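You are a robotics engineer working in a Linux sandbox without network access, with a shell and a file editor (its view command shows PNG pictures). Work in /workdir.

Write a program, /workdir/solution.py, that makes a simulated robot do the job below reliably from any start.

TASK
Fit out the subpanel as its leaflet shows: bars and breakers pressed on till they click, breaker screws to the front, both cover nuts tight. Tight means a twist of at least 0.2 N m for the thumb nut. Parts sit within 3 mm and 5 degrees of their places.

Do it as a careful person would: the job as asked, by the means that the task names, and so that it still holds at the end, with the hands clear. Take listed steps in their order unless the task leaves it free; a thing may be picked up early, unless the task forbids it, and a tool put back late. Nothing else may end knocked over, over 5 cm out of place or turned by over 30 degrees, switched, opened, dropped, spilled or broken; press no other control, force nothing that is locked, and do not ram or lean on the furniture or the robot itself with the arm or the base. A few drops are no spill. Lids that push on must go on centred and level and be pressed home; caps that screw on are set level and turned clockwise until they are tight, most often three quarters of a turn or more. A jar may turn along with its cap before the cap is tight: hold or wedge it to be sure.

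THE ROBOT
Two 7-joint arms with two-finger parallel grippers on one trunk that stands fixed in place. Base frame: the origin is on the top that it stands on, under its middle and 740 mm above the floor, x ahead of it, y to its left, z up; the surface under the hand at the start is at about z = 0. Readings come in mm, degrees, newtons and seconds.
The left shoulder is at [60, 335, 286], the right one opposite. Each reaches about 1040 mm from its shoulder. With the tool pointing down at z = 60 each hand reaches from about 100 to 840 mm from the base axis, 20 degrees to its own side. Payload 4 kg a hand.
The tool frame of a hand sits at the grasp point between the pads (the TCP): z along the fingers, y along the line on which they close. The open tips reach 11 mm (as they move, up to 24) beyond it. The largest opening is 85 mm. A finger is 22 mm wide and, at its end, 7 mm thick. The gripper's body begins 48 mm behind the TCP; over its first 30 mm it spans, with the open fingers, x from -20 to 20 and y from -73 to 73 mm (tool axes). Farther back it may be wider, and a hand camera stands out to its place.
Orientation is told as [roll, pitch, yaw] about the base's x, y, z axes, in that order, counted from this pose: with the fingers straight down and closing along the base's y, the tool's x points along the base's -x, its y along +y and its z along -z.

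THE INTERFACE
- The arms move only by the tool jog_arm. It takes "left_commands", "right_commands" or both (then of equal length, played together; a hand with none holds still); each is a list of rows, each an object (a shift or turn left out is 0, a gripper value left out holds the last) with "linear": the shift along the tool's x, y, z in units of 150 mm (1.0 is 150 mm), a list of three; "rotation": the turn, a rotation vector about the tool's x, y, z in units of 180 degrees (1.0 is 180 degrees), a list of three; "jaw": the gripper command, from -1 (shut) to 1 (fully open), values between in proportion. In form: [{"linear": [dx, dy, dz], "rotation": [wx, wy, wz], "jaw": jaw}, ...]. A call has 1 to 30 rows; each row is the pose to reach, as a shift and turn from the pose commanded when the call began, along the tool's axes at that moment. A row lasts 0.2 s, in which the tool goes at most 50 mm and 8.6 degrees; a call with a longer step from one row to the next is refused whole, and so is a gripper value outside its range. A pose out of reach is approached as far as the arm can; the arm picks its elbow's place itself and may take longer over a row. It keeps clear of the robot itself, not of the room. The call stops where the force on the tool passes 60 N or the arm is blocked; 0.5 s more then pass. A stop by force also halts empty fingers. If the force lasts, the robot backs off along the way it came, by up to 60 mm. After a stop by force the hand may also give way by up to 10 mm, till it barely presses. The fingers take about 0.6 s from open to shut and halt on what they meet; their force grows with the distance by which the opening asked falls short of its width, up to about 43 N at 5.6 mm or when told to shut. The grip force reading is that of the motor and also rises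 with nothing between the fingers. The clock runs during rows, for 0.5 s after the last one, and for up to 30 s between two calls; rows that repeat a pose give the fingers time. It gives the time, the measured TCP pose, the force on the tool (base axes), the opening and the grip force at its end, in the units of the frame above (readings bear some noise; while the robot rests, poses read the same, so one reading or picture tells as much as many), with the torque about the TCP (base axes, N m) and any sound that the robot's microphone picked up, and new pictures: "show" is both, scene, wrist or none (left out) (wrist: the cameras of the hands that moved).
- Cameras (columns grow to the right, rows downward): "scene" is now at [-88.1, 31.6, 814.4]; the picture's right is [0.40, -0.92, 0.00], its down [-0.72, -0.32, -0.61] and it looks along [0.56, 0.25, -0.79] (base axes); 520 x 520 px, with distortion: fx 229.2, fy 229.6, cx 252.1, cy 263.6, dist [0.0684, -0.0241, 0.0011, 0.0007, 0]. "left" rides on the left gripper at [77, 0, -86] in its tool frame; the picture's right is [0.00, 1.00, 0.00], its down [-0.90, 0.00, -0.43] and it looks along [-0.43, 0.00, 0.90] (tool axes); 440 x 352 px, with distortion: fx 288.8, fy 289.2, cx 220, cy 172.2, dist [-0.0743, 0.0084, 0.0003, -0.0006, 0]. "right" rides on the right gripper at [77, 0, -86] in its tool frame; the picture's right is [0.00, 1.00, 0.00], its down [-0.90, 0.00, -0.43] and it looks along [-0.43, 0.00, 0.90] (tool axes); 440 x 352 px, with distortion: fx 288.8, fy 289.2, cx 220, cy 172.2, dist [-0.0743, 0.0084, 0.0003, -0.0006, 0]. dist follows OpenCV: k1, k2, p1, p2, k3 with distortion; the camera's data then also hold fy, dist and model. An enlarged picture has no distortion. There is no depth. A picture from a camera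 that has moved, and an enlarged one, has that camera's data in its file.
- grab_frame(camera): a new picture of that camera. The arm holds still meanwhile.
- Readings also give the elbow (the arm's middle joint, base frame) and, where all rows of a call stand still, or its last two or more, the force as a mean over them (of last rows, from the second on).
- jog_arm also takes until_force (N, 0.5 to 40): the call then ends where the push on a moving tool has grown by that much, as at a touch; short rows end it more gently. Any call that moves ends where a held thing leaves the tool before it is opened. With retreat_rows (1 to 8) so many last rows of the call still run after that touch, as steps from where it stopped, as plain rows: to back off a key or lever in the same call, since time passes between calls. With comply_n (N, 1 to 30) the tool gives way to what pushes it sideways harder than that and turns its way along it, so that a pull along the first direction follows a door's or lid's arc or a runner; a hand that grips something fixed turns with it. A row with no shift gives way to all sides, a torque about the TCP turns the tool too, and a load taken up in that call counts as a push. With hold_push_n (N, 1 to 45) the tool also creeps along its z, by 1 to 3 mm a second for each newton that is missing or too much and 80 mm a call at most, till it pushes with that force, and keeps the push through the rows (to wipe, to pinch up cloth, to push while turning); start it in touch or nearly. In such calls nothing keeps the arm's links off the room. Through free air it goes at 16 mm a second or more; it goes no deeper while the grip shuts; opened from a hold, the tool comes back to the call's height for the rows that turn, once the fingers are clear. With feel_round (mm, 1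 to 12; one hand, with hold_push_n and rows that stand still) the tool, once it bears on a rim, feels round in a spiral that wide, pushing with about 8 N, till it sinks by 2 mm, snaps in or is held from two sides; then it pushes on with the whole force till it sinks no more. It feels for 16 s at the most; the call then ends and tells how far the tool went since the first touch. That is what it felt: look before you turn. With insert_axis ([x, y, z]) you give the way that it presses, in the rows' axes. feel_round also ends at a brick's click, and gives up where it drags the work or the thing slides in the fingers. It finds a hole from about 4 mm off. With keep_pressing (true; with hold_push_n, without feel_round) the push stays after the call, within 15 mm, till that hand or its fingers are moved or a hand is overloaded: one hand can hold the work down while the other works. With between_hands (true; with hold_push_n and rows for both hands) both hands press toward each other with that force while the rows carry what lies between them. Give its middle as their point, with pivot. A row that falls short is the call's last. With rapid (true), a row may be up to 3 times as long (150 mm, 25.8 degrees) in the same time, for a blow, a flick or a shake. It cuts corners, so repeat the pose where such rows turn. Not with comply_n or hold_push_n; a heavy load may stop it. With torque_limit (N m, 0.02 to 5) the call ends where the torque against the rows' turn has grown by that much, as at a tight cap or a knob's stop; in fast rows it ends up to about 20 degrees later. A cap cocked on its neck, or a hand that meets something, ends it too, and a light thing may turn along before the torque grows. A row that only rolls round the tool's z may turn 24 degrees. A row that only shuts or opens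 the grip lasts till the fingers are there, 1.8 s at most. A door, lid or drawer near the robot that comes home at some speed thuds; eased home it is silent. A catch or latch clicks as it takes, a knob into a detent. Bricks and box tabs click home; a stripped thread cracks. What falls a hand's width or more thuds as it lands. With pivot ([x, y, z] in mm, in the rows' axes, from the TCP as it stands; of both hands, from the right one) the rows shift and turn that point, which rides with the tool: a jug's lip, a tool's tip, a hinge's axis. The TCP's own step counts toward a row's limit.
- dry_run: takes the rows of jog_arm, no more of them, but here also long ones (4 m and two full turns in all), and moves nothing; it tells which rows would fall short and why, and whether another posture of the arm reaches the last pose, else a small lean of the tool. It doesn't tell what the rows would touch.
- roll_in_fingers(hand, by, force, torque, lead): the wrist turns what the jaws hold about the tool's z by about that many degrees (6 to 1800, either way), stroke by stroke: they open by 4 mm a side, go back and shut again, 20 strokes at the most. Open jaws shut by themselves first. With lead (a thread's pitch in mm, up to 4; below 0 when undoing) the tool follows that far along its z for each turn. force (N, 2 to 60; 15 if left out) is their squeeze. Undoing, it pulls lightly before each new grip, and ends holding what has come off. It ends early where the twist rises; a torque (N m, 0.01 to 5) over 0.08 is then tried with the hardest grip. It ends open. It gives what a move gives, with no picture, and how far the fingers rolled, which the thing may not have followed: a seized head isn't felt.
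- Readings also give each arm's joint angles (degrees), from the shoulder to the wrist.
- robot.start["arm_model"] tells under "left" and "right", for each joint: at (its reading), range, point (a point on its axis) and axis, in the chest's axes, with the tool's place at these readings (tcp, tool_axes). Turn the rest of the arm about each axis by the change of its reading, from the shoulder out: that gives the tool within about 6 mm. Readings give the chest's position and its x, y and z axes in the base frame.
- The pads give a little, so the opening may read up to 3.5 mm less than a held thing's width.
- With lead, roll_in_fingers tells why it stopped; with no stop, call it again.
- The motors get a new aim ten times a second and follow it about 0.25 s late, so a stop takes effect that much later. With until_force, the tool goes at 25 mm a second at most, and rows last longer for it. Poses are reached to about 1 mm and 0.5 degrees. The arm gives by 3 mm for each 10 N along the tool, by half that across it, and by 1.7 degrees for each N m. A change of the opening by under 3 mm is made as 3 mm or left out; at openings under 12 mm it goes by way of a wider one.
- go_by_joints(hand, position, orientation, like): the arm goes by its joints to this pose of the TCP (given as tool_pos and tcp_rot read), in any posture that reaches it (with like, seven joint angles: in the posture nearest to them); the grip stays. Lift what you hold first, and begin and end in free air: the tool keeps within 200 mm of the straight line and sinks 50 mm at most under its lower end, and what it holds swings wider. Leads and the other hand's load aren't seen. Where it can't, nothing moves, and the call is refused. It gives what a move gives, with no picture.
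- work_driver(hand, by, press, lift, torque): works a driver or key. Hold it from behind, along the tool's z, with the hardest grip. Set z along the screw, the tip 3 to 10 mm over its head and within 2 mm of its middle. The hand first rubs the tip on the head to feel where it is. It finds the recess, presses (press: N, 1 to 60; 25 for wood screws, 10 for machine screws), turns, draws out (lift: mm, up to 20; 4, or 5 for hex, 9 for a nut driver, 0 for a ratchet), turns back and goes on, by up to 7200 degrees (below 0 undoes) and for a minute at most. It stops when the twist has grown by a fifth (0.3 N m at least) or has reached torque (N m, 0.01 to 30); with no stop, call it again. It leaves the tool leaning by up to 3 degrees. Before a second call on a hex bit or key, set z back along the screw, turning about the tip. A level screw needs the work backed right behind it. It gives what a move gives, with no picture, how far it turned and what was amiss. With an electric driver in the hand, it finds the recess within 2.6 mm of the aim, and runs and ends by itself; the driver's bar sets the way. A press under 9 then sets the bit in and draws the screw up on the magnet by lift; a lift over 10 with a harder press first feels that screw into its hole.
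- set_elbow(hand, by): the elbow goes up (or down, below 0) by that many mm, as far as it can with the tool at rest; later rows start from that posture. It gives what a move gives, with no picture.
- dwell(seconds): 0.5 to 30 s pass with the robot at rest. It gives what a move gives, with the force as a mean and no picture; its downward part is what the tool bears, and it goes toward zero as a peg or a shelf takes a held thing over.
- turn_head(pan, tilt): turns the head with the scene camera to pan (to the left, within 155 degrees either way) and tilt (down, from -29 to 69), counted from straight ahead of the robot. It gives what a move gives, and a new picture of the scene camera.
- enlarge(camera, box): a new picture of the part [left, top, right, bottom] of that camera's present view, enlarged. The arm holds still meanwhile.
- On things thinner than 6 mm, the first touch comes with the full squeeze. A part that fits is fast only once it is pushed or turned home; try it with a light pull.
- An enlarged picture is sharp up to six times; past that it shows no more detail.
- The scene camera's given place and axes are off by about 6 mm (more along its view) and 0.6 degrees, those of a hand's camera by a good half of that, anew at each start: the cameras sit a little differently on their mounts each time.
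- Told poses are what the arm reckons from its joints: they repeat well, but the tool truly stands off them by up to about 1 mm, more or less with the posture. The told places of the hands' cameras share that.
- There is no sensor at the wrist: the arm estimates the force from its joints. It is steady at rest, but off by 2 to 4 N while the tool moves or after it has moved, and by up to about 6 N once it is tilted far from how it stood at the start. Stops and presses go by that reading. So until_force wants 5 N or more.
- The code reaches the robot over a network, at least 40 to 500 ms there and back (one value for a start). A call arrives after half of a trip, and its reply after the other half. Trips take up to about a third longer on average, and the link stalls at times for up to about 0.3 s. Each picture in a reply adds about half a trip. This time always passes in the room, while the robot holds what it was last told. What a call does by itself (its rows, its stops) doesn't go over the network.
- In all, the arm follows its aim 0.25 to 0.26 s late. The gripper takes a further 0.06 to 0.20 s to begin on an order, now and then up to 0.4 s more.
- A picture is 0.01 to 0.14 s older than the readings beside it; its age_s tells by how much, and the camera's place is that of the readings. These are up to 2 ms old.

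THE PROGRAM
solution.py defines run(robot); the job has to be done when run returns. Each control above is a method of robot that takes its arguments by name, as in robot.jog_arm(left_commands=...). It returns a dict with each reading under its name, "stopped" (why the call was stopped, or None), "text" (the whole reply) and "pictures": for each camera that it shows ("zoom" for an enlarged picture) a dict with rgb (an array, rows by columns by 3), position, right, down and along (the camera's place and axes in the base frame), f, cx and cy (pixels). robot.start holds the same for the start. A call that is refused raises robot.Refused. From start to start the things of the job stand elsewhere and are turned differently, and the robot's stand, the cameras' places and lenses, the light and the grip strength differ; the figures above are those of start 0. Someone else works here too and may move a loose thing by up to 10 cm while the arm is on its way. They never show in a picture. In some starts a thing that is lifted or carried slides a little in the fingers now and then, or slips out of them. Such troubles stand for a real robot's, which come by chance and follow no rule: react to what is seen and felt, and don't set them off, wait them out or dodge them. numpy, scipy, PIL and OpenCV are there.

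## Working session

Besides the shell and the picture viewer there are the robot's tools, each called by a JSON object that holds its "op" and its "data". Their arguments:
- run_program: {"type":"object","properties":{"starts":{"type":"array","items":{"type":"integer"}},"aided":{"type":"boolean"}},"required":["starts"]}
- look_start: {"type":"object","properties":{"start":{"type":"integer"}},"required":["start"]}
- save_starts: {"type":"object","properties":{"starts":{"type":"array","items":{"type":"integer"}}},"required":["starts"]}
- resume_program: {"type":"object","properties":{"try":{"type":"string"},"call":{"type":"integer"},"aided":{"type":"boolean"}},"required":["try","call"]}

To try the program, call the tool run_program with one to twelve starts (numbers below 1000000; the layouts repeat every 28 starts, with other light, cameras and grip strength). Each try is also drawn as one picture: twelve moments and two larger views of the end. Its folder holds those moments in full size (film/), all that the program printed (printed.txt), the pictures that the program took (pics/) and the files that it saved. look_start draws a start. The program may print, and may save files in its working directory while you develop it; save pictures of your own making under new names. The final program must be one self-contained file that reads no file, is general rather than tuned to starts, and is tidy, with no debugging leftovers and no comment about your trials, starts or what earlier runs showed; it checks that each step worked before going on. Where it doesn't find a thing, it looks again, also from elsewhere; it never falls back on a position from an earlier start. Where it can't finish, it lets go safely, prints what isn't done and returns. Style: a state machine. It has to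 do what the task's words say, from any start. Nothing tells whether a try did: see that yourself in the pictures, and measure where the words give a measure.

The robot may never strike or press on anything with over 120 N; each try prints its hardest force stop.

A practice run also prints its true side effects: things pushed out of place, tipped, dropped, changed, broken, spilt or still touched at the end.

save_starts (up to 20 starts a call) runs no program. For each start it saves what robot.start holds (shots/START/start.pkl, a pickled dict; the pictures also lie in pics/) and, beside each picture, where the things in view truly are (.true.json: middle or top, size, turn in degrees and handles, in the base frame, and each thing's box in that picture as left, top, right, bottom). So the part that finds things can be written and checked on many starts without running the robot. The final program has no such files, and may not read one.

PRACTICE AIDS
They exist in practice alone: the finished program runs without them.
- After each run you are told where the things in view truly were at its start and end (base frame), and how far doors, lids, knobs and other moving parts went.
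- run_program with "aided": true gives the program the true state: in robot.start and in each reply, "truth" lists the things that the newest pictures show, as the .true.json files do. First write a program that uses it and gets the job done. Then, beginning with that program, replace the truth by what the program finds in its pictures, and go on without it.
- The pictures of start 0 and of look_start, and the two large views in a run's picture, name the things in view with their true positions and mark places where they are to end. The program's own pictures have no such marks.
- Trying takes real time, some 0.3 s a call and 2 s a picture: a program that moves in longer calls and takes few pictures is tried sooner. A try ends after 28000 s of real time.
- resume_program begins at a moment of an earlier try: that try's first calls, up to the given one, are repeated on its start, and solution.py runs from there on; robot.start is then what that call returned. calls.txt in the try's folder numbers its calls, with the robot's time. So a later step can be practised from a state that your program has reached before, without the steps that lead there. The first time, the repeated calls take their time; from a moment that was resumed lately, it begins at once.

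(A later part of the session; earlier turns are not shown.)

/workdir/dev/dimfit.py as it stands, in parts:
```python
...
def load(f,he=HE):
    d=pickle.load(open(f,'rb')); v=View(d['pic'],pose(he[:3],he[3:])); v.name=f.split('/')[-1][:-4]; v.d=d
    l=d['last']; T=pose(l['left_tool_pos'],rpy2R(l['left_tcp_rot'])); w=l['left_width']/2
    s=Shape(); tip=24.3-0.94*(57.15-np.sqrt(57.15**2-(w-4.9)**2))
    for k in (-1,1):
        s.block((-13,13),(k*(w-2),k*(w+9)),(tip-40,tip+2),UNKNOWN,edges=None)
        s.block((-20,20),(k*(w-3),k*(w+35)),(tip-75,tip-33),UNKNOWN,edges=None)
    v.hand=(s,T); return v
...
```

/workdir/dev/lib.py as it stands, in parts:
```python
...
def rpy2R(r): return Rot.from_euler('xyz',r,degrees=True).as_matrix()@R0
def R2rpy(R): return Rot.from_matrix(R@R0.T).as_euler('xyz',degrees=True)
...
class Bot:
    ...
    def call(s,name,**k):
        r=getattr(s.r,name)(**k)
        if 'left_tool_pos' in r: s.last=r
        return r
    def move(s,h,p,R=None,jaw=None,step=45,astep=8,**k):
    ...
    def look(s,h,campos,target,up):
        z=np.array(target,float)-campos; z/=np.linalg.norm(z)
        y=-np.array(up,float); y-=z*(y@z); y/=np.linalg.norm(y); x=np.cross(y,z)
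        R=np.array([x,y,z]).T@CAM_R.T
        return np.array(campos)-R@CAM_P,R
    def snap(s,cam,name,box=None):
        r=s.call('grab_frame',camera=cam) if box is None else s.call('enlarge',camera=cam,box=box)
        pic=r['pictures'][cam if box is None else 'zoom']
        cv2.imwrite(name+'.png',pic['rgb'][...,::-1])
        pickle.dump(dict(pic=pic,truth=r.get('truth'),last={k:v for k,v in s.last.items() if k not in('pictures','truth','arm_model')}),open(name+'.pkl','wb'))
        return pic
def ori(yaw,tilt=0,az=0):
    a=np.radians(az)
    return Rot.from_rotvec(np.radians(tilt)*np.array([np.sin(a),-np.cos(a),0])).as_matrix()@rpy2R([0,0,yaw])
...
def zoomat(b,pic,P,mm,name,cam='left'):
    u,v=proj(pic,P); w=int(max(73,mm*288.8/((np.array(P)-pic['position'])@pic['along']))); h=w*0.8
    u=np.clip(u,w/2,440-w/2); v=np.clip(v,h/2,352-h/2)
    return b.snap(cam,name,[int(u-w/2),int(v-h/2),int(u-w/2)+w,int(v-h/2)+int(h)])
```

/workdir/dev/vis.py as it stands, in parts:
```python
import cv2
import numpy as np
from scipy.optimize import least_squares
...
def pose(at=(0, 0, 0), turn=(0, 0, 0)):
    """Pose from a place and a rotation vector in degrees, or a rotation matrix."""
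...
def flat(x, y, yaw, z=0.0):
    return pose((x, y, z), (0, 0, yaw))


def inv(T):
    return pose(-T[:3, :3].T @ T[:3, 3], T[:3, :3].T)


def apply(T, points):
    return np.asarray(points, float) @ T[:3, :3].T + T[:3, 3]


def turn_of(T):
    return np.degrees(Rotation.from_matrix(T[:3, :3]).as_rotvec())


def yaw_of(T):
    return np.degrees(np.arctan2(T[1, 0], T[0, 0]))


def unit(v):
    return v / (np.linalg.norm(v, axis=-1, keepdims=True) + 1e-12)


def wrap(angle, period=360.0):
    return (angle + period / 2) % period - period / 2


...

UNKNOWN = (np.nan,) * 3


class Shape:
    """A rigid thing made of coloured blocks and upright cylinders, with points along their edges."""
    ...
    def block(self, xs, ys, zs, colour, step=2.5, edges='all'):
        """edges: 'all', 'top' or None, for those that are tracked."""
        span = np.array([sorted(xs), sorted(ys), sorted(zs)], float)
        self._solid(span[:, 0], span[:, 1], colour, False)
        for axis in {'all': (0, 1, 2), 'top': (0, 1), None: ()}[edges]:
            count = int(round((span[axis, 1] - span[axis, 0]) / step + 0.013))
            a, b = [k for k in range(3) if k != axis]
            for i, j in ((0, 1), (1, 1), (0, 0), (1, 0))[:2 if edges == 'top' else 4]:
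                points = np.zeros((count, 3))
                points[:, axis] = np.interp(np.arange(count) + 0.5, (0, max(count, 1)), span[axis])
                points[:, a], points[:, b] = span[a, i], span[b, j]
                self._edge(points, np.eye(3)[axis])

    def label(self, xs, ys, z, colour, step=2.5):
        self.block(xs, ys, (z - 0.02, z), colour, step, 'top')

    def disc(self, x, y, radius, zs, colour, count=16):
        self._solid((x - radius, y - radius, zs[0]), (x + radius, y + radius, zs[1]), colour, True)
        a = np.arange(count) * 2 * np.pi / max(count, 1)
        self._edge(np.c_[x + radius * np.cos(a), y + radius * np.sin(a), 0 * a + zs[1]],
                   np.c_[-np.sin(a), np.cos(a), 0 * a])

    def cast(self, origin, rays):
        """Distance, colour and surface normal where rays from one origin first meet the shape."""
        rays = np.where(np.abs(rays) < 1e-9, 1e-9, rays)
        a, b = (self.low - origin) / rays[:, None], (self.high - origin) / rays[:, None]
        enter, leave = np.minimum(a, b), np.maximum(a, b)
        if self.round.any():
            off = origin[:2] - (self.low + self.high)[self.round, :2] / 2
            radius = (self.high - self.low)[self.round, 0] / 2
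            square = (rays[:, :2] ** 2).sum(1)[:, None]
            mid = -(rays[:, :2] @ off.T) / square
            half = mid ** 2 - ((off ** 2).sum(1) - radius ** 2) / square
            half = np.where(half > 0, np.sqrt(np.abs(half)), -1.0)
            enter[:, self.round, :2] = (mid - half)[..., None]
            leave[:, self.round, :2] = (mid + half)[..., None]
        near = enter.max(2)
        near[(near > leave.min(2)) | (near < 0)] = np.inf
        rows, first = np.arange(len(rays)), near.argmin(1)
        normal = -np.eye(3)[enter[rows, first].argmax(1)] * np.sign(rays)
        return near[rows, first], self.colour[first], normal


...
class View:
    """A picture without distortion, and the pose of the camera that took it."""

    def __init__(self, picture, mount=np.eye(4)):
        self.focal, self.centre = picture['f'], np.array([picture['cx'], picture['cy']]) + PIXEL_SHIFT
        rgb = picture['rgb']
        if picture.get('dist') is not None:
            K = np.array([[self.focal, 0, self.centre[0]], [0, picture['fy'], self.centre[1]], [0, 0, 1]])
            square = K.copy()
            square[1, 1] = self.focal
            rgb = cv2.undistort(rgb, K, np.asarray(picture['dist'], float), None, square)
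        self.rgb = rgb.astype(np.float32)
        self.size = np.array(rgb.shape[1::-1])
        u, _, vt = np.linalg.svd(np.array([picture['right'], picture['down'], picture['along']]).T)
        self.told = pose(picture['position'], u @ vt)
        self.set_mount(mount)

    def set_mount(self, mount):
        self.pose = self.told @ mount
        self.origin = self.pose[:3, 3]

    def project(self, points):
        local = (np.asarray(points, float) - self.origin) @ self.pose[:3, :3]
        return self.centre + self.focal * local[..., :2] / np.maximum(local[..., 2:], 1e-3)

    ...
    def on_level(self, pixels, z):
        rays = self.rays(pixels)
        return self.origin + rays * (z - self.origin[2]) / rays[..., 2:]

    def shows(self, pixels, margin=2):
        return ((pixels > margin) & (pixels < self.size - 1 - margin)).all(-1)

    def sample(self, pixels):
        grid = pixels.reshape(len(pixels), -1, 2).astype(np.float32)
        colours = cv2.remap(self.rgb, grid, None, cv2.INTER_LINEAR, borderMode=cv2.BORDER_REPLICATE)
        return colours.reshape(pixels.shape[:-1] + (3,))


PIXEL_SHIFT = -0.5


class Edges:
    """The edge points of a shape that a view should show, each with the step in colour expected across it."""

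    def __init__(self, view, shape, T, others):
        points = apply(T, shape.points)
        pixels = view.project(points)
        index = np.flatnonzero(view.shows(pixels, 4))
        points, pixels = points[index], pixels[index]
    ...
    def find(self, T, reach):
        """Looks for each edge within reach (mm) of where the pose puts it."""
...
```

View /workdir/tmp/a.png

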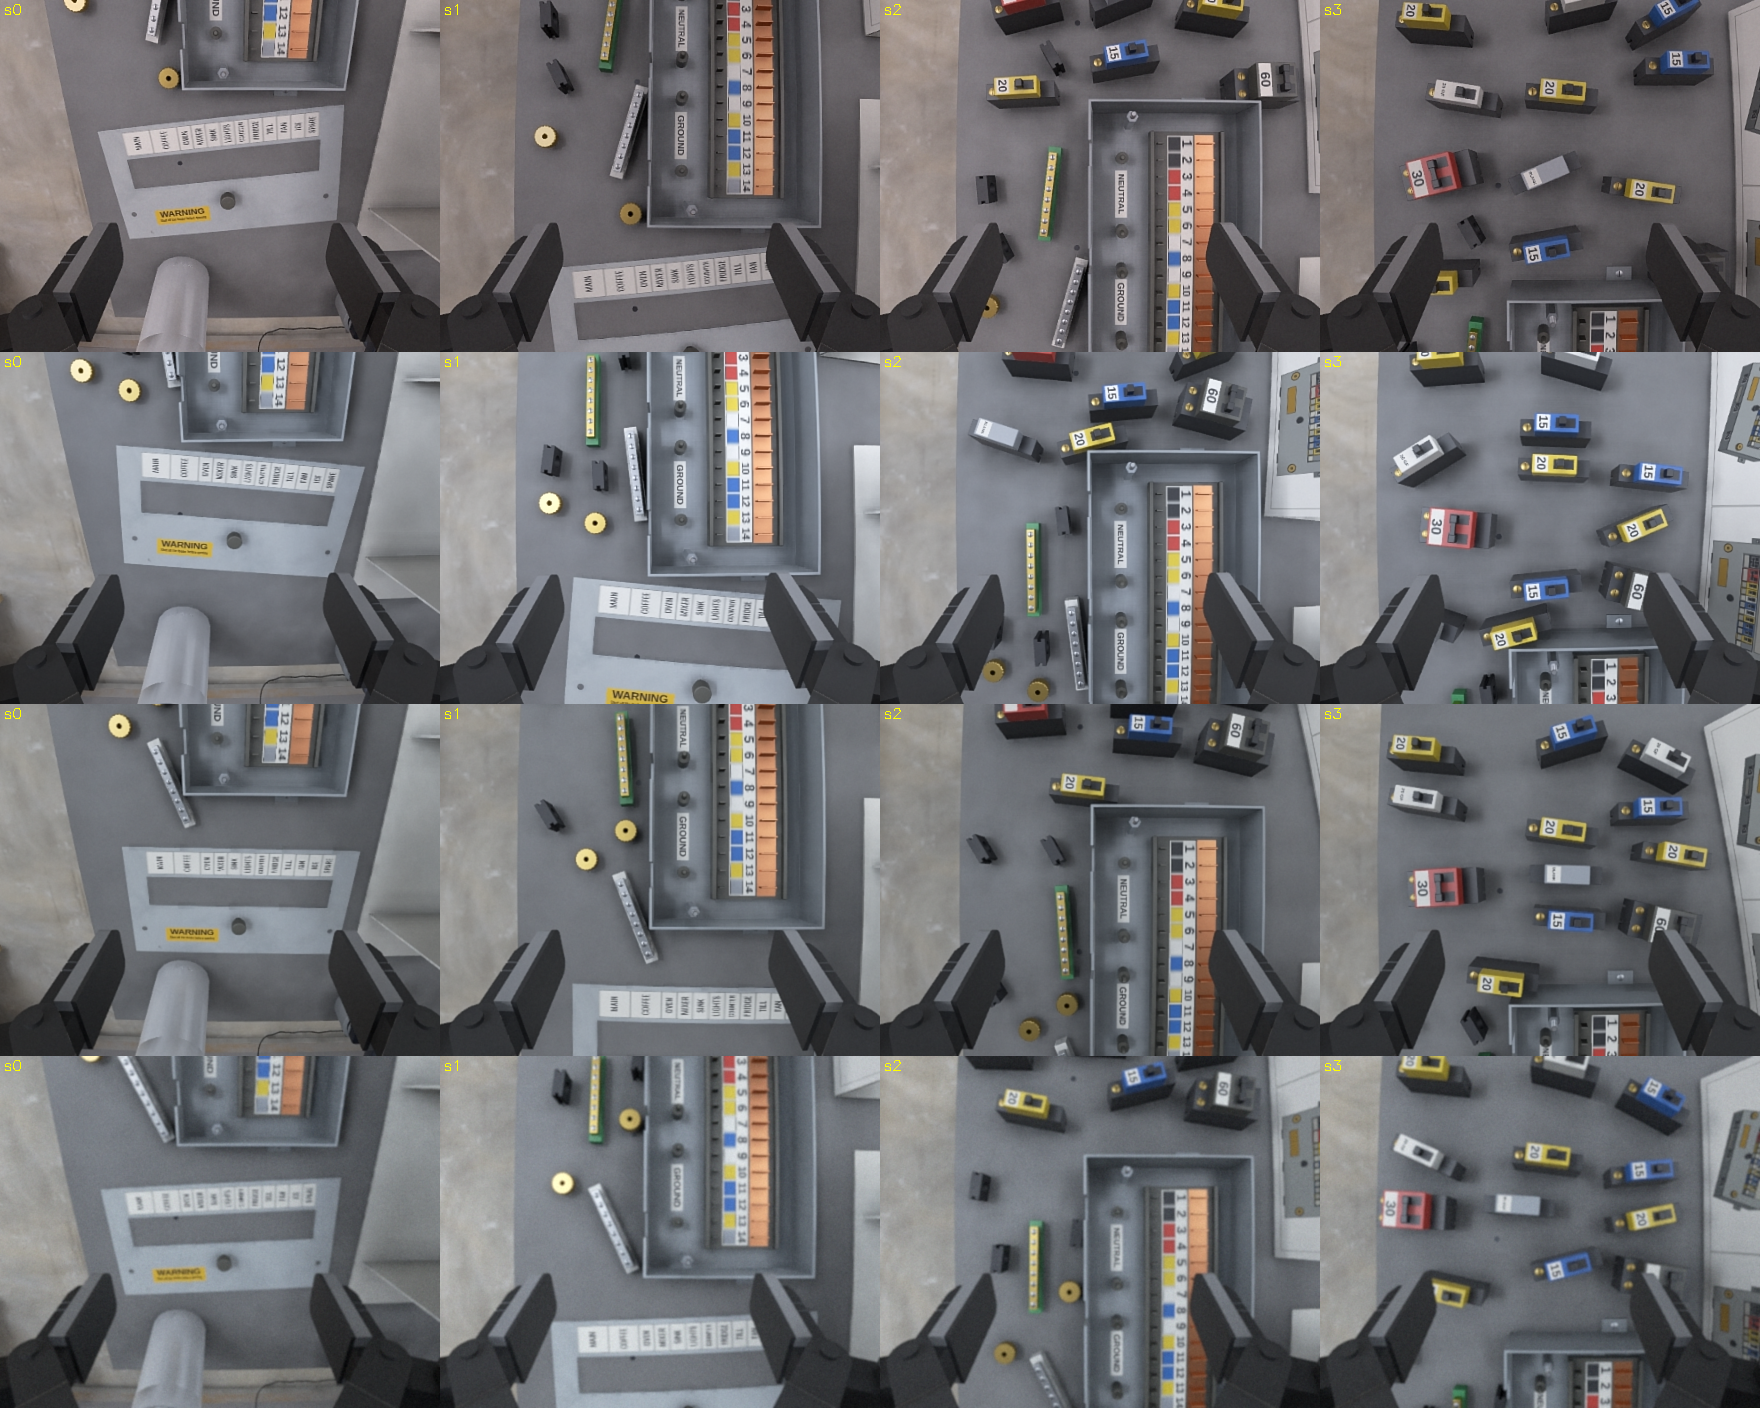

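```bash
cd /workdir/dev
python3 - <<'E'
s=open('vis.py').read()
s=s.replace('''

PIXEL_SHIFT = -0.5
''','\n').replace(" + PIXEL_SHIFT"," - 0.5")
s=s.replace("UNKNOWN = (np.nan,) * 3","UNKNOWN = (np.nan,) * 3\nTABLE = (120, 120, 125)")
s=s.replace("+ 0.013))","))")
open('p1.py','w').write(s.rstrip()+'\n')
E
cat > p2.py <<'E'


# ---------------------------------------------------------------- the kit
# Frames of the box and of the parts in it: x toward slot 1, y to the front, z up from the foot.

BLACK, WHITE, BRASS, RAIL = (70, 70, 76), (225, 225, 228), (205, 175, 90), (90, 92, 92)
CAPS = {'main': (95, 97, 97), 'red': (205, 70, 72), 'yellow': (215, 200, 75), 'white': (200, 200, 200),
        'blue': (65, 120, 205), 'blank': (165, 172, 188)}
SLOTS = ['main', 'main', 'red', 'red', 'yellow', 'yellow', 'white', 'blue', 'white',
         'yellow', 'blue', 'blue', 'yellow', 'blank']
PITCH = 19.05
RIM = 56.0


def slot_x(index):
    return (6.5 - index) * PITCH


def box_shape():
    s, wall = Shape(), (170, 182, 195)
    s.block((-165, 165), (-90, 90), (0, 4.4), (140, 150, 162), edges=None)
    s.block((-165, 165), (-90, -87.4), (0, RIM), wall, 6)
    s.block((-165, 165), (87.4, 90), (0, 28), wall, 6, 'top')
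    for xs in ((-165, -123.2), (-96.8, -13.2), (13.2, 96.8), (123.2, 165)):
        s.block(xs, (87.4, 90), (28, RIM), wall, 3)
    for side in (-1, 1):
        s.block((side * 165, side * 162.4), (-90, 90), (0, RIM), wall, 6)
        s.disc(side * 147, 45, 4.5, (0, RIM), (190, 198, 210), 0)
        s.disc(side * 147, 45, 2.0, (0, 69.4), (235, 238, 245), 10)
        s.label((side * 36.9, side * 93.1), (45.9, 60.1), 4.45, WHITE, 3)
        for x in (23, 107):
            s.disc(side * x, 53, 7.0, (0, 22), (105, 107, 108), 16)
            s.disc(side * x, 53, 1.75, (0, 31), (125, 127, 128), 0)
    s.block((-137.9, 137.9), (-64.4, 20.5), (0, 14.4), RAIL, edges=None)
    s.block((-137.9, 137.9), (16.25, 20.5), (0, 21.7), RAIL, edges=None)
    s.block((-137.9, 137.9), (-64.4, -60.25), (0, 21.7), RAIL, edges=None)
    s.label((-133.6, 133.6), (-30.15, 0.15), 14.5, WHITE, 4)
    s.label((-134.2, 134.2), (-54.1, -32), 14.5, (215, 145, 100), 4)
    for index, name in enumerate(SLOTS):
        x = slot_x(index)
        if name != 'white':
            s.label((x - 8.45, x + 8.45), (-15.7, -1.2), 14.55, (62, 64, 72) if name == 'main' else CAPS[name], 4)
        s.block((x - 0.85, x + 0.85), (-51.7, -34.3), (14.5, 24), (215, 145, 100), edges=None)
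    return s


def breaker_shape(name, poles):
    s, extra = Shape(), PITCH / 2 * (poles - 1)
    s.block((-9.1 - extra, 9.1 + extra), (-37.45, 37.45), (0, 40.1), BLACK)
    s.block((-9.1 - extra, 9.1 + extra), (-21.95, 21.95), (40.1, 58), CAPS[name], 2)
    s.label((-7.85 - extra, 7.85 + extra), (6.4, 19.6), 58.05, WHITE, 2)
    for x in set() if name == 'blank' else {-extra, extra}:
        s.label((x - 5, x + 5), (-19.05, 1), 58.05, BLACK, 2)
        s.block((x - 3.7, x + 3.7), (-8.8, -2.2), (58, 66.6), BLACK, 2)
        s.disc(x, 30.1, 4.1, (40.1, 40.6), BRASS, 12)
    if poles == 2:
        s.block((-extra, extra), (-8, -3), (62, 66), BLACK, edges=None)
    return s


def grommet_shape():
    s, rubber = Shape(), (80, 80, 88)
    s.block((-12.5, 12.5), (-2.05, 2.05), (0, 27), rubber, 1.3)
    for side in (-1, 1):
        s.block((-15.95, 15.95), (side * 2.05, side * 6.45), (0, 27), rubber, 1.3)
    return s


def bar_shape(base, metal):
    s = Shape()
    s.block((-55.1, 55.1), (-7.6, 7.6), (0, 13.1), base, 2)
    s.block((-47.9, 47.9), (-4.4, 4.4), (13.1, 22.1), metal, 2)
    for k in range(8):
        s.disc((k - 3.5) * 12, 0, 3.3, (22.1, 22.5), (195, 198, 208), 10)
    return s


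def nut_shape():
    s = Shape()
    s.disc(0, 0, 11.85, (0, 16), BRASS, 40)
    s.disc(0, 0, 3.0, (0, 16.05), (40, 30, 15), 20)
    return s


def cover_shape():
    s, paint = Shape(), (170, 180, 192)
    s.block((-166, 166), (1.8, 91), (0, 2.3), paint, 4, 'top')
    s.block((-166, 166), (-91, -45.8), (0, 2.3), paint, 4, 'top')
    for side in (-1, 1):
        s.block((side * 166, side * 135.4), (-45.8, 1.8), (0, 2.3), paint, 4, 'top')
        s.disc(side * 147, 45, 3.9, (0, 2.35), (90, 90, 95), 12)
    s.label((-132.6, 132.6), (-84.1, -51.7), 2.35, WHITE, 4)
    s.label((30.2, 113.9), (42.4, 68.2), 2.35, (220, 180, 50), 3)
    s.disc(0, 28, 7, (0, 14), RAIL, 0)
    s.disc(0, 28, 10.75, (14, 23.5), RAIL, 24)
    return s


SHAPES = {
    'box': box_shape(), 'grommet': grommet_shape(), 'nut': nut_shape(), 'cover': cover_shape(),
    'neutral bar': bar_shape((215, 217, 218), (185, 190, 205)), 'ground bar': bar_shape((65, 150, 95), BRASS),
    **{name: breaker_shape(name, 2 if name in ('main', 'red') else 1) for name in CAPS}}
PERIOD = {'grommet': 180, 'neutral bar': 180, 'ground bar': 180, 'nut': 1}
E
cat > p3.py <<'E'


# ---------------------------------------------------------------- finding and measuring

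ON_TABLE = (20, 20, 0.6, 0.3, 0.3, 20)
FREE = (10, 10, 10, 4, 4, 4)


def fit(shape, T, views, others, slack, reaches=(4, 2.5, 1.5, 0.8, 0.6), frame=None):
    """Moves a pose till the shape's edges lie on those in the views.

    slack tells how far it may plausibly shift (mm) and turn (degrees) along the axes of frame.
    Returns the pose and the share of the expected edges that were found there.
    """
    frame = pose(T[:3, 3]) if frame is None else frame
    inner, stiffness, x = inv(frame) @ T, 1 / np.square(np.asarray(slack, float)), np.zeros(6)

    def moved(x):
        return frame @ pose(x[:3], x[3:]) @ inner

    edges, built = [], None
    for reach in reaches:
        if built is None or np.abs(x - built).max() > 1.0:
            edges, built = [Edges(view, shape, moved(x), others + view.hand) for view in views], x
            edges = [e for e in edges if len(e.points) > 3]
            if sum(len(e.points) for e in edges) < 12:
                return T, 0.0
        for e in edges:
            e.find(moved(x), reach)
        miss, *nudged = (np.concatenate([e.misses(moved(x + d)) for e in edges])
                         for d in np.vstack([np.zeros(6), 0.01 * np.eye(6)]))
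        slope, step = (np.array(nudged) - miss).T / 0.01, np.zeros(6)
        pixel = np.concatenate([1 / e.scale for e in edges])
        found = np.concatenate([e.weight for e in edges])
        for width in (1.0, 0.6, 0.4, 0.3, 0.3):
            width = np.maximum(reach * width, 0.5 * pixel)
            weight = found / (1 + ((miss + slope @ step) / width) ** 2) ** 2 / np.maximum(0.4, pixel) ** 2
            normal = slope.T @ (slope * weight[:, None]) + np.diag(stiffness)
            step = -np.linalg.solve(normal, slope.T @ (weight * miss) + stiffness * x)
        x = x + step
    return moved(x), float(np.mean((found > 0) & (np.abs(miss + slope @ step) < np.maximum(0.45, 0.8 * pixel))))


def features(rgb, grey):
    """Lightness and two colour differences, on a log scale, against the table's grey."""
    r, g, b = np.moveaxis(np.log((rgb + 12.0) / (np.asarray(grey) + 12.0)), -1, 0)
    return np.stack([(r + g + b) / 3, 0.7 * (r - b), 0.9 * (g - (r + b) / 2)], -1).astype(np.float32)


def likeness(seen, wanted):
    """Correlation of two lists of features, blind to overall brightness."""
    seen, wanted = (f - (f[:, 0].mean(), 0, 0) for f in (seen, wanted))
    return float((seen * wanted).sum() / np.sqrt(((seen ** 2).sum() + 0.003 * len(seen)) * (wanted ** 2).sum() + 1e-9))


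def appearance(view, shape, T, others):
    """How well the picture's colours match the shape at a pose, and the share of it that is in sight."""
    corners = view.project(apply(T, shape.corners()))
    low, high = corners.min(0), corners.max(0)
    pad = 0.08 * (high - low).min() + 2
    gap = np.sqrt((high - low + 2 * pad).prod() / 2500)
    pixels = np.stack(np.meshgrid(*(np.arange(a - pad, b + pad, gap) for a, b in zip(low, high))), -1)
    rays = view.rays(pixels.reshape(-1, 2))
    alone, _, _ = shape.cast(apply(inv(T), view.origin), rays @ T[:3, :3])
    distance, colour = cast([(shape, T)] + others + view.hand, view.origin, rays)
    own = np.isfinite(alone).reshape(pixels.shape[:2])
    width = 2 * int(max(1, round(pad / gap))) + 1
    near = cv2.dilate(own.astype(np.uint8), np.ones((width, width), np.uint8)).ravel() > 0
    clear = view.shows(pixels).ravel() & np.isfinite(colour[:, 0]) & ~(np.isfinite(alone) & (distance < alone - 0.5))
    if (own.ravel() & clear).sum() < 30:
        return 0.0, 0.0
    seen = features(view.sample(pixels).reshape(-1, 3), view.grey)
    return likeness(seen[near & clear], features(colour[near & clear], TABLE)), float(clear[own.ravel()].mean())


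class Pattern:
    """What a kind of thing, resting in one way, looks like in a picture laid flat at the level of its top."""

    def __init__(self, kind, rest=np.eye(4)):
        self.kind, self.shape, self.rest = kind, SHAPES[kind], rest
        corners = apply(rest, self.shape.corners())
        self.height, self.radius = corners[:, 2].max(), np.linalg.norm(corners[:, :2], axis=1).max()
        self.cell = float(np.clip(self.radius / 28, 1.5, 4.0))
        self.level = self.height
        heights = self.draw(np.array([0, 0, 1e4]), 0, self.radius)[1]
        self.level = float(np.median(heights[heights > 0.1]))
        self.yaws = np.arange(0, PERIOD.get(kind, 360), np.clip(400 / self.radius, 3, 15))
        self.tops = {}

    def draw(self, eye, yaw, radius):
        line = np.arange(-int(radius / self.cell) - 2, int(radius / self.cell) + 3) * self.cell
        x, y = np.meshgrid(line, line)
        rays = unit(np.c_[x.ravel(), y.ravel(), np.full(x.size, self.level)] - eye)
        distance, colour = cast([(self.shape, flat(0, 0, yaw) @ self.rest)], eye, rays)
        return colour.reshape(x.shape + (3,)), (eye[2] + distance * rays[:, 2]).reshape(x.shape)

    def template(self, yaw, eye=None):
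        """Features and mask: of the top alone, or of all that an eye (placed against the thing) sees."""
        if eye is None and yaw in self.tops:
            return self.tops[yaw]
        lean = 0 if eye is None else self.level * np.hypot(*eye[:2]) / eye[2]
        colour, heights = self.draw(np.array([0, 0, 1e4]) if eye is None else eye, yaw, self.radius + lean)
        own = heights > (max(0.1, self.level - 11) if eye is None else 0.1)
        mask = cv2.dilate(own.astype(np.uint8), np.ones((5, 5), np.uint8)).astype(np.float32)
        wanted = features(cv2.GaussianBlur(colour, (3, 3), 0.6), TABLE)
        wanted[..., 0] -= wanted[..., 0][mask > 0].mean()
        wanted *= mask[..., None]
        result = wanted / np.sqrt((wanted ** 2).sum() + 1e-9), mask
        if eye is None:
            self.tops[yaw] = result
        return result

    def scores(self, view, low, high, yaws, eye=None):
        """The best correlation and its yaw for each place between two corners."""
        templates = [self.template(yaw, eye) for yaw in yaws]
        half = len(templates[0][1]) // 2
        x, y = np.meshgrid(*(a + self.cell * np.arange(-half, int((b - a) / self.cell) + half + 1)
                             for a, b in zip(low, high)))
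        seen = view.laid_flat(np.dstack([x, y, np.full(x.shape, self.level)]), self.cell)
        light, power = np.ascontiguousarray(seen[..., 0]), (seen ** 2).sum(2)
        stack = []
        for wanted, mask in templates:
            count = mask.sum()
            spread = (cv2.matchTemplate(power, mask, cv2.TM_CCORR)
                      - cv2.matchTemplate(light, mask, cv2.TM_CCORR) ** 2 / count)
            stack.append(cv2.matchTemplate(seen, wanted, cv2.TM_CCORR) / np.sqrt(np.abs(spread) + 0.006 * count))
        inner = (slice(half, -half),) * 2
        return np.dstack([x, y])[inner], np.max(stack, 0), np.asarray(yaws)[np.argmax(stack, 0)]

    def search(self, view, low, high, most, allowed=None):
        """Likely poses in a part of the table, the best first."""
        footprint = view.on_level(np.array([(0, 0), (1, 0), (0, 1), (1, 1)]) * view.size, self.level)[:, :2]
        if (view.rays(np.array([(0, 0), (1, 0), (0, 1), (1, 1)]) * view.size)[:, 2] < -0.1).all():
            low, high = np.maximum(low, footprint.min(0)), np.minimum(high, footprint.max(0))
        if (np.subtract(high, low) < 2).any():
            return []
        places, score, yaws = self.scores(view, low, high, self.yaws)
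        if allowed is not None:
            score = score * allowed(places)
        found = []
        while len(found) < most and score.max() > 0.4:
            best = np.unravel_index(score.argmax(), score.shape)
            place, yaw = places[best], yaws[best]
            score[np.linalg.norm(places - place, axis=2) < max(15, 0.5 * self.radius)] = 0
            turns = self.yaws if self.radius < 25 else yaw + np.array([-5, 0, 5, 175, 180, 185]) * 1.0
            near, close, turned = self.scores(view, place - 9, place + 9, turns, view.origin - (*place, 0))
            best = np.unravel_index(close.argmax(), close.shape)
            found.append((close[best], flat(*near[best], turned[best]) @ self.rest))
        return [T for score, T in sorted(found, key=lambda f: -f[0]) if score > 0.45]


def calibrate(views, box):
    """The camera's true seat on the hand and the box's pose, from views of the box from several sides."""
    seen = []
    for view in views:
        T, support = fit(SHAPES['box'], box, [view], [], FREE, (9, 6, 4, 2.5, 1.5, 1, 0.7))
        if support > 0.45:
            seen.append((view.told, inv(view.pose) @ T))
    if len(seen) < 3:
        return None
    marks = np.array([(x, y, z) for x in (-100, 100) for y in (-100, 100) for z in (0, 200)], float)

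    def misses(x):
        mount, T = pose(x[:3], x[3:6]), box @ pose(x[6:9], x[9:])
        gaps = [(apply(told @ mount @ local, marks) - apply(T, marks)).ravel() / 0.8 for told, local in seen]
        return np.concatenate(gaps + [x[:3] / 4, x[3:6] / 0.5, [T[2, 3] / 0.7], T[2, :2] / 0.003])

    x = least_squares(misses, np.zeros(12), loss='soft_l1').x
    return pose(x[:3], x[3:6]), box @ pose(x[6:9], x[9:])
E
python3 - <<'E'
s=open('p1.py').read()
s=s.replace('''    def cast(self, origin, rays):
        """Distance, colour''','''    def corners(self):
        return np.array(list(product(*zip(self.low.min(0), self.high.max(0)))))

    def cast(self, origin, rays):
        """Distance, colour''')
s=s.replace("import cv2\n","from itertools import product\n\nimport cv2\n",1)
s=s.replace("def __init__(self, picture, mount=np.eye(4)):\n","def __init__(self, picture, mount, hand):\n        self.hand = hand\n")
s=s.replace('''        self.set_mount(mount)

''','''        self.set_mount(mount)
        self.grey = np.median(self.rgb[:rgb.shape[0] * 2 // 3:4, ::4].reshape(-1, 3), 0)

''')
s=s.replace('''        return colours.reshape(pixels.shape[:-1] + (3,))
''','''        return colours.reshape(pixels.shape[:-1] + (3,))

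    def laid_flat(self, grid, cell):
        """The picture's features at a grid of points, blank where the hand hides them."""
        pixels = self.project(grid)
        blur = 0.4 * cell * self.focal / max(self.origin[2] - grid[0, 0, 2], 50)
        image = features(cv2.GaussianBlur(self.rgb, (0, 0), blur), self.grey)
        for shape, T in self.hand:
            for low, high in zip(shape.low, shape.high):
                outline = self.project(apply(T, list(product(*zip(low, high))))).clip(-3000, 3000)
                cv2.fillConvexPoly(image, cv2.convexHull(outline.astype(np.int32)), (0, 0, 0))
        return cv2.remap(image, pixels.astype(np.float32), None, cv2.INTER_LINEAR)
''')
open('p1.py','w').write(s)
E
cat > off.py <<'E'
import pickle,glob,sys,time,json
for _f in sorted(glob.glob('/workdir/dev/p[0-9].py')): exec(compile(open(_f).read(),_f,'exec'))
from lib import rpy2R
def hand_of(l):
    T=pose(l['left_tool_pos'],rpy2R(l['left_tcp_rot'])); w=l['left_width']/2
    s=Shape(); tip=24.3-0.94*(57.15-np.sqrt(57.15**2-(w-4.9)**2))
    for k in (-1,1):
        s.block((-13,13),(k*(w-2),k*(w+9)),(tip-40,tip+2),UNKNOWN,edges=None)
        s.block((-20,20),(k*(w-3),k*(w+35)),(tip-75,tip-33),UNKNOWN,edges=None)
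    return [(s,T)]
def load(f,mount=np.eye(4)):
    d=pickle.load(open(f,'rb')); v=View(d['pic'],mount,hand_of(d['last'])); v.d=d; return v
def overlay(v,items,k=2):
    im=cv2.resize(v.rgb.clip(0,255).astype(np.uint8),None,fx=k,fy=k,interpolation=cv2.INTER_CUBIC)
    for shape,T in items:
        e=Edges(v,shape,T,[o for o in items if o[1] is not T]+v.hand)
        if len(e.points)<2: continue
        e.find(T,0.8)
        for p,w,m in zip(v.project(apply(T,e.points)),e.weight,e.misses(T)):
            c=(0,255,0) if (w>0 and abs(m)<0.45) else (255,0,0) if w>0 else (255,0,255)
            cv2.circle(im,tuple(np.int32(((p+.5)*k-.5)*8)),8,c,-1,cv2.LINE_AA,3)
    return im[...,::-1].copy()
np.set_printoptions(suppress=True,linewidth=160,precision=2)
E
cat > t1.py <<'E'
from off import *
P={k:Pattern(k) for k in SHAPES}
print({k:(round(p.level,1),round(p.cell,1),len(p.yaws)) for k,p in P.items()})
out={}
for s in (0,2,6,11,13,18,19):
    d=f'../runs/007_start{s}/'
    t=time.time()
    v=load(d+'s1.pkl'); P['box'].yaws=np.arange(-30,31,3.)
    c=P['box'].search(v,(400,100),(700,330),1)
    B,sup=fit(SHAPES['box'],c[0],[v],[],FREE,(9,6,4,2.5,1.5,1))
    print(s,c[0][:3,3],yaw_of(c[0]),B[:3,3],sup,round(time.time()-t,1))
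    for names in (['c0','s1','s2','c1','c2','c3'],['c0z','c1z','c2z','c3z','s2b'],['c0','s1','s2','c1','c2','c3','c0z','c1z','c2z','c3z']):
        t=time.time()
        m,b=calibrate([load(d+n+'.pkl') for n in names],flat(B[0,3],B[1,3],yaw_of(B)))
        print('   ',m[:3,3],turn_of(m),b[:3,3],turn_of(b),round(time.time()-t,1))
    out[s]=(m,b)
pickle.dump(out,open('../tmp/cal.pkl','wb'))
E
python3 t1.py
```

```text
{'box': (4.5, 4.0, 120), 'grommet': (27.0, 1.5, 12), 'nut': (16.0, 1.5, 1), 'cover': (2.3, 4.0, 120), 'neutral bar': (22.1, 2.0, 26), 'ground bar': (22.1, 2.0, 26), 'main': (58.0, 1.5, 38), 'red': (58.0, 1.5, 38), 'yellow': (58.0, 1.5, 35), 'white': (58.0, 1.5, 35), 'blue': (58.0, 1.5, 35), 'blank': (58.0, 1.5, 35)}
0 [547. 219.   0.] 0.0 [548.94 219.08  -3.15] 0.6082589285714286 1.1
    [ 3.77  0.83 -3.02] [0.14 0.12 0.23] [548.85 214.14  -0.03] [-0.07  0.01 -0.16] 0.6
    [ 3.01 -0.38 -3.04] [-0.07  0.25  0.25] [548.85 214.06  -0.54] [-0.07  0.09 -0.17] 0.4
    [ 3.45  0.33 -3.02] [0.05 0.18 0.24] [548.83 214.11  -0.21] [-0.08  0.06 -0.17] 0.9
2 [547. 211.   0.] 0.0 [548.89 211.05   2.86] 0.8095768374164811 0.5
    [-1.5   1.01  3.6 ] [ 0.54 -0.15  0.07] [550.75 213.67   0.03] [-0.09 -0.06 -0.14] 0.6
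    [-1.82  0.58  3.79] [ 0.48 -0.09 -0.03] [550.8  213.65  -0.06] [-0.06 -0.04 -0.03] 0.4
    [-1.59  0.82  3.68] [ 0.51 -0.13  0.06] [550.78 213.63   0.  ] [-0.08 -0.06 -0.13] 0.9
6 [551. 215.   0.] 0.0 [550.03 215.95  -1.33] 0.665158371040724 0.4
    [ 3.29  3.72 -0.37] [ 0.47 -0.21  0.02] [549.33 214.29  -0.15] [-0.15 -0.06 -0.21] 0.5
    [ 2.6   2.39 -0.66] [ 0.23 -0.08 -0.17] [549.67 214.31  -0.13] [-0.02  0.05  0.04] 0.3
    [ 3.07  3.01 -0.5 ] [ 0.34 -0.17 -0.02] [549.47 214.27  -0.17] [-0.08  0.02 -0.14] 0.7
11 [551. 211.   0.] 0.0 [551.72 213.5    1.55] 0.7711386696730552 0.4
    [-0.59 -0.24  1.04] [-0.09 -0.28  0.55] [550.4  214.78  -0.09] [ 0.06 -0.03 -0.05] 0.5
    [-0.83 -0.65  1.28] [-0.13 -0.24  0.49] [550.51 214.81  -0.18] [ 0.12 -0.01  0.02] 0.4
    [-0.62 -0.44  1.21] [-0.1  -0.28  0.56] [550.46 214.79  -0.17] [ 0.1  -0.04 -0.05] 0.8
13 [551. 215.   0.] 0.0 [550.37 215.91  -1.59] 0.7366071428571429 0.4
    [ 0.32  2.11 -0.77] [0.1  0.15 0.07] [548.98 214.66  -0.05] [ 0.06  0.17 -0.12] 0.5
    [ 0.2   1.6  -0.65] [ 0.01  0.19 -0.  ] [549.05 214.63  -0.14] [ 0.09  0.18 -0.03] 0.3
    [ 0.29  1.83 -0.71] [0.05 0.16 0.08] [549.   214.65  -0.1 ] [ 0.09  0.17 -0.12] 0.7
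18 [547. 207.   0.] 0.0 [548.52 209.27   4.58] 0.7643020594965675 0.4
    [-1.2  -0.93  4.04] [-0.03 -0.78  0.06] [549.02 215.05  -0.43] [ 0.05  0.02 -0.06] 0.6
    [-1.25 -1.82  4.16] [-0.19 -0.77  0.04] [549.04 215.07  -0.52] [ 0.05  0.12 -0.03] 0.4
    [-1.19 -1.4   4.18] [-0.1  -0.78  0.06] [549.06 215.08  -0.54] [ 0.06  0.05 -0.05] 0.9
19 [551. 215.   0.] 0.0 [551.39 216.88  -0.86] 0.5582191780821918 0.5
    [ 3.61  1.69 -2.34] [ 0.06 -0.16  0.23] [550.2  213.72   0.64] [-0.16  0.01 -0.16] 0.6
    [ 2.71  0.74 -2.46] [-0.08  0.01  0.06] [550.42 213.6    0.18] [-0.14  0.03  0.04] 0.4
    [ 3.18  1.22 -2.4 ] [-0.01 -0.08  0.18] [550.29 213.67   0.46] [-0.14  0.01 -0.09] 0.9
```

```bash
cd /workdir/dev; cat > t2.py <<'E'
from off import *
for s in (0,2,11):
  for a,b in (('s2','s2b'),('s3','s3a'),('c1','c1z')):
    d=f'../runs/007_start{s}/'
    A,B=load(d+a+'.pkl'),load(d+b+'.pkl')
    g=np.stack(np.meshgrid(np.arange(B.size[0]),np.arange(B.size[1])),-1).astype(float)
    px=A.centre+A.focal*(g-B.centre)/B.focal
    w=A.sample(px).mean(2); z=cv2.GaussianBlur(B.rgb.mean(2),(0,0),1.5)
    M=np.eye(2,3,dtype=np.float32); cc,M=cv2.findTransformECC(z,w,M,cv2.MOTION_AFFINE,(3,100,1e-6),None,1)
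    c=B.size/2; print(s,a,round(cc,3),(M@[*c,1]-c)*A.focal/B.focal,(M[:,:2]-np.eye(2)).ravel()*1000,A.d['pic']['cx'],A.d['pic']['cy'],B.focal/A.focal)
E
python3 t2.py
cat > t3.py <<'E'
from off import *
P={k:Pattern(k) for k in SHAPES}
cal=pickle.load(open('../tmp/cal.pkl','rb'))
COUNT={'grommet':3,'nut':2,'yellow':4,'blue':3,'white':2}
NM={'cable grommet':'grommet','thumb nut':'nut','subpanel cover':'cover','blank filler':'blank','red double breaker':'red'}
for s in map(int,sys.argv[1:]):
    d=f'../runs/007_start{s}/'; m,box=cal[s]
    truth={}
    for f in glob.glob(d+'*.pkl'):
        for t in pickle.load(open(f,'rb'))['truth'] or []:
            truth[tuple(t['centre'][:2])]=(NM.get(t['name'],t['name'].replace(' breaker','')),t['yaw'])
    out=lambda p:(np.abs(p-box[:2,3])>(165,90)).any(-1)
    rows=[]
    t=time.time()
    for n in ('s0','s1','s2','s3'):
        v=load(d+n+'.pkl',m)
        for k in (['cover'] if n=='s0' else [k for k in P if k not in('box','cover')]):
            for T in P[k].search(v,(120,70),(1080,480),COUNT.get(k,1)+2,out):
                oth=[(SHAPES['box'],box)]
                T,sup=fit(SHAPES[k],T,[v],oth,ON_TABLE,(4,2.5,1.5,1))
                a,vis=appearance(v,SHAPES[k],T,oth)
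                c=min(truth,key=lambda c:np.hypot(*(T[:2,3]-c))); e=np.hypot(*(T[:2,3]-c))
                ok=truth[c][0]==k and e<4 and abs(wrap(yaw_of(T)-truth[c][1]-180,PERIOD.get(k,360)))<6
                rows.append((ok,k,n,T[:2,3],yaw_of(T),sup,a,vis,truth[c][0] if e<25 else '',e,c))
    print(s,'time',time.time()-t,len(rows))
    for c,(k,y) in truth.items():
        print('  T',k,c,' | '.join(f'{r[2]} {r[5]:.2f} {r[6]:.2f} v{r[7]:.1f} e{r[9]:.1f}' for r in rows if r[0] and r[10]==c))
    for r in sorted([r for r in rows if not r[0]],key=lambda r:-r[5]*r[6])[:7]: print('  F',r[1],r[2],r[3].round(),round(r[4]),f'{r[5]:.2f} {r[6]:.2f} v{r[7]:.1f}',r[8],round(r[9],1))
E
python3 t3.py 2 19
```

```text
0 s2 0.941 [-0.22 -0.13] [0.73 0.32 0.13 1.32] 220.0 172.2 1.4958448753462603
0 s3 0.993 [-0.83 -0.28] [ 1.21  0.82 -0.85  1.28] 220.0 172.2 1.4993074792243766
0 c1 0.985 [ 0.04 -0.07] [-0.17  0.42 -0.17 -0.75] 220.0 172.2 1.396814404432133
2 s2 0.935 [-0.07 -0.01] [-0.64  0.17  0.01 -1.71] 220.0 172.2 1.4958448753462603
2 s3 0.973 [ 0.06 -0.4 ] [ 1.01 -0.2   0.16  0.78] 220.0 172.2 1.4993074792243766
2 c1 0.99 [-0.01  0.91] [-1.99  0.15  0.15 -3.14] 220.0 172.2 1.396814404432133
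11 s2 0.97 [-0.25  0.35] [-1.69  0.41 -0.25 -3.5 ] 220.0 172.2 1.4958448753462603
11 s3 0.972 [ 0.07 -0.11] [-1.11  0.48 -0.   -0.81] 220.0 172.2 1.4993074792243766
11 c1 0.983 [ 0.02 -0.2 ] [-0.03  0.23 -0.02 -0.86] 220.0 172.2 1.396814404432133
2 time 18.902300119400024 71
  T grommet (774.0, 348.0) s3 1.00 0.83 v1.0 e1.4
  T grommet (621.0, 425.0) s2 0.99 0.86 v1.0 e1.2
  T grommet (551.0, 409.0) 
  T cover (251.0, 256.0) s0 0.99 0.87 v1.0 e1.7
  T neutral bar (488.0, 328.0) s1 0.36 0.52 v1.0 e3.8 | s2 0.54 0.42 v1.0 e0.6
  T ground bar (616.0, 351.0) s1 0.82 0.76 v0.7 e2.2 | s2 0.47 0.70 v1.0 e0.7
  T main (737.0, 108.0) s2 0.69 0.81 v0.9 e1.9
  T red (837.0, 378.0) s3 0.81 0.72 v1.0 e1.6
  T yellow (920.0, 250.0) s3 0.90 0.88 v1.0 e1.8
  T yellow (729.0, 379.0) s2 0.84 0.85 v1.0 e1.5
  T white (1021.0, 228.0) 
  T blue (764.0, 266.0) s2 0.89 0.88 v1.0 e1.7 | s3 0.91 0.87 v1.0 e1.5
  T white (918.0, 353.0) s3 0.79 0.86 v1.0 e1.5
  T yellow (822.0, 163.0) s3 0.72 0.81 v1.0 e1.6
  T blue (1011.0, 135.0) 
  T blue (953.0, 125.0) s3 0.89 0.89 v1.0 e2.3
  F yellow s3 [1001.  388.] -6 0.90 0.92 v0.9  90.3
  F nut s1 [394. 324.] 1 1.00 0.75 v1.0  93.7
  F white s3 [921. 249.] -5 0.88 0.75 v1.0 yellow 1.8
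  F nut s1 [483. 425.] 1 1.00 0.64 v1.0  70.0
  F blank s3 [841. 266.] 23 0.73 0.82 v1.0  76.6
  F red s2 [738. 106.] 2 0.64 0.62 v0.9 main 1.9
  F white s2 [728. 106.] 1 0.56 0.62 v0.8 main 8.9
19 time 17.44796109199524 82
  T grommet (688.0, 431.0) s2 0.94 0.82 v1.0 e1.1
  T grommet (633.0, 314.0) s2 0.59 0.72 v1.0 e0.6
  T grommet (603.0, 406.0) s1 0.85 0.82 v1.0 e1.4 | s2 0.86 0.77 v0.9 e1.4
  T cover (236.0, 253.0) s0 0.92 0.86 v1.0 e1.8
  T neutral bar (435.0, 343.0) s1 0.22 0.61 v1.0 e0.0
  T ground bar (593.0, 364.0) s1 0.59 0.72 v0.9 e0.8 | s2 0.53 0.69 v1.0 e1.6
  T main (783.0, 144.0) s2 0.71 0.83 v1.0 e1.8
  T red (856.0, 408.0) s3 0.73 0.75 v1.0 e2.0
  T yellow (912.0, 262.0) s3 0.68 0.85 v1.0 e2.0
  T yellow (772.0, 366.0) s2 0.84 0.88 v1.0 e1.2 | s3 0.86 0.83 v0.7 e1.1
  T white (1014.0, 242.0) 
  T blue (800.0, 241.0) s2 0.79 0.84 v1.0 e1.9 | s3 0.62 0.72 v1.0 e1.9
  T white (917.0, 395.0) s3 0.80 0.74 v1.0 e1.1
  T yellow (850.0, 155.0) s3 0.70 0.77 v1.0 e1.8
  T blue (976.0, 143.0) s3 0.87 0.91 v1.0 e2.0
  T blue (898.0, 157.0) s3 0.67 0.81 v1.0 e2.0
  T yellow (1010.0, 391.0) 
  F nut s2 [564. 323.] 2 1.00 0.79 v1.0  50.0
  F nut s2 [489. 402.] 0 0.92 0.85 v1.0  80.1
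  F nut s1 [564. 323.] 3 1.00 0.66 v1.0  50.3
  F nut s1 [489. 402.] 0 1.00 0.57 v1.0  79.8
  F blank s3 [863. 290.] -5 0.67 0.76 v1.0  56.5
  F red s2 [784. 143.] -8 0.70 0.67 v1.0 main 1.8
  F white s2 [775. 144.] -8 0.61 0.74 v1.0 main 8.3
```

```bash
cd /workdir
cat > dev/e6.py <<'E'
def run(robot):
    b=Bot(robot)
    p,_=b.pose('right'); b.move('right',[p[0],p[1],420])
    b.move('left',[450,350,350],ori(-90))
    b.move('left',[450,260,330],ori(180))
    p,R=b.look('right',np.array([450,-30,420.]),[450,260,390],[0,0,1])
    print(R2rpy(R))
    r=b.call('go_by_joints',hand='right',position=list(p),orientation=list(R2rpy(R)))
    pic=b.snap('right','side')
    zoomat(b,pic,[450,260,390],260,'side_z','right')
    b.move('left',[450,260,330],ori(-90))
    for j in (1,0.2,-0.45,-1):
        b.move('left',[450,260,330],jaw=j); b.call('dwell',seconds=1)
        print(j,b.last['left_width'])
        zoomat(b,pic,[450,260,380],220,f'front{j}','right')
        b.snap('left',f'jaw{j}')
    b.move('left',[550,192,130],ori(180))
    def show(t): print(t,b.last['time'],b.last['left_tool_pos'],b.last['left_tcp_rot'],b.last['left_force'])
    show('arr')
    for i in range(2): b.call('dwell',seconds=0.5); show('dwell')
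    for d in ([.3,0,0],[.3,0,0],[-.3,0,0],[-.3,0,0],[0,.3,0],[0,.3,0],[0,-.3,0],[0,-.3,0],[0,0,20],[0,0,-20],[0,0,20],[1,1,0],[-1,-1,0],[0,0,0]):
        b.call('jog_arm',left_commands=[dict(linear=list(np.array(d)/150))]*2); show(d)
    for w in ([0,.3,0],[0,-.3,0],[.3,0,0],[-.3,0,0],[0,0,.3],[0,0,-.3]):
        b.call('jog_arm',left_commands=[dict(rotation=list(np.array(w)/180))]*2); show(w)
    b.move('left',[550,120,130]); b.move('left',[550,125.5,90]); show('above rim')
    r=b.call('jog_arm',left_commands=[dict(linear=[0,0,k*2/150]) for k in range(1,11)],until_force=6); show('touch'); print(r['text'][-300:],r['stopped'],[k for k in r])
    b.call('dwell',seconds=0.5); show('dwell')
    for d in (0,1,2,2,2,-7,-10):
        b.call('jog_arm',left_commands=[dict(linear=[0,0,d/150])]*3); show(d)
E
cat dev/lib.py dev/e6.py > solution.py
```

```text
(no output)
```

{"op": "run_program", "data": {"starts": [0], "aided": true}}

```text
start 0: the program crashed; ended at 8 s after 4 calls; force stops 0; side effects: none; picture: runs/008_start0/film.png
truly, at the start (base frame, mm): cable grommet middle [610.0, 326.0, 14.0], turned 166.0 degrees; cable grommet middle [665.0, 412.0, 14.0], turned 178.0 degrees; cable grommet middle [610.0, 439.0, 14.0], turned -169.0 degrees; subpanel cover middle [249.0, 231.0, 12.0], turned -92.0 degrees; neutral bar middle [467.0, 355.0, 12.0], turned -176.0 degrees; ground bar middle [622.0, 373.0, 12.0], turned 175.0 degrees; main breaker middle [736.0, 127.0, 34.0], turned -177.0 degrees; red double breaker middle [835.0, 385.0, 34.0], turned -166.0 degrees; yellow breaker middle [912.0, 273.0, 34.0], turned 155.0 degrees; yellow breaker middle [727.0, 325.0, 34.0], turned -178.0 degrees; white breaker middle [978.0,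 160.0, 34.0], turned 176.0 degrees; blue breaker middle [799.0, 250.0, 34.0], turned -174.0 degrees; white breaker middle [907.0, 392.0, 34.0], turned -171.0 degrees; yellow breaker middle [824.0, 123.0, 34.0], turned 163.0 degrees; blue breaker middle [979.0, 265.0, 34.0], turned 152.0 degrees; blue breaker middle [923.0, 104.0, 34.0], turned 149.0 degrees
truly, at the end (base frame, mm): cable grommet middle [610.0, 326.0, 14.0], turned 166.0 degrees; cable grommet middle [665.0, 412.0, 14.0], turned 178.0 degrees; cable grommet middle [610.0, 439.0, 14.0], turned -169.0 degrees; subpanel cover middle [249.0, 231.0, 12.0], turned -92.0 degrees; neutral bar middle [467.0, 355.0, 12.0], turned -176.0 degrees; ground bar middle [622.0, 373.0, 12.0], turned 175.0 degrees; main breaker middle [736.0, 127.0, 34.0], turned -177.0 degrees; red double breaker middle [835.0, 385.0, 34.0], turned -166.0 degrees; yellow breaker middle [912.0, 273.0, 34.0], turned 155.0 degrees; yellow breaker middle [727.0, 325.0, 34.0], turned -178.0 degrees; white breaker middle [978.0, 160.0, 34.0], turned 176.0 degrees; blue breaker middle [799.0, 250.0, 34.0], turned -174.0 degrees; white breaker middle [907.0, 392.0, 34.0], turned -171.0 degrees; yellow breaker middle [824.0, 123.0, 34.0], turned 163.0 degrees; blue breaker middle [979.0, 265.0, 34.0], turned 152.0 degrees; blue breaker middle [923.0, 104.0, 34.0], turned 149.0 degrees
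[180.          70.50175221  90.        ]
Traceback (most recent call last):
  File "solution.py", line 65, in run
    r=b.call('go_by_joints',hand='right',position=list(p),orientation=list(R2rpy(R)))
  File "solution.py", line 14, in call
    r=getattr(s.r,name)(**k)
Refused: it found no way there; nothing moved
```

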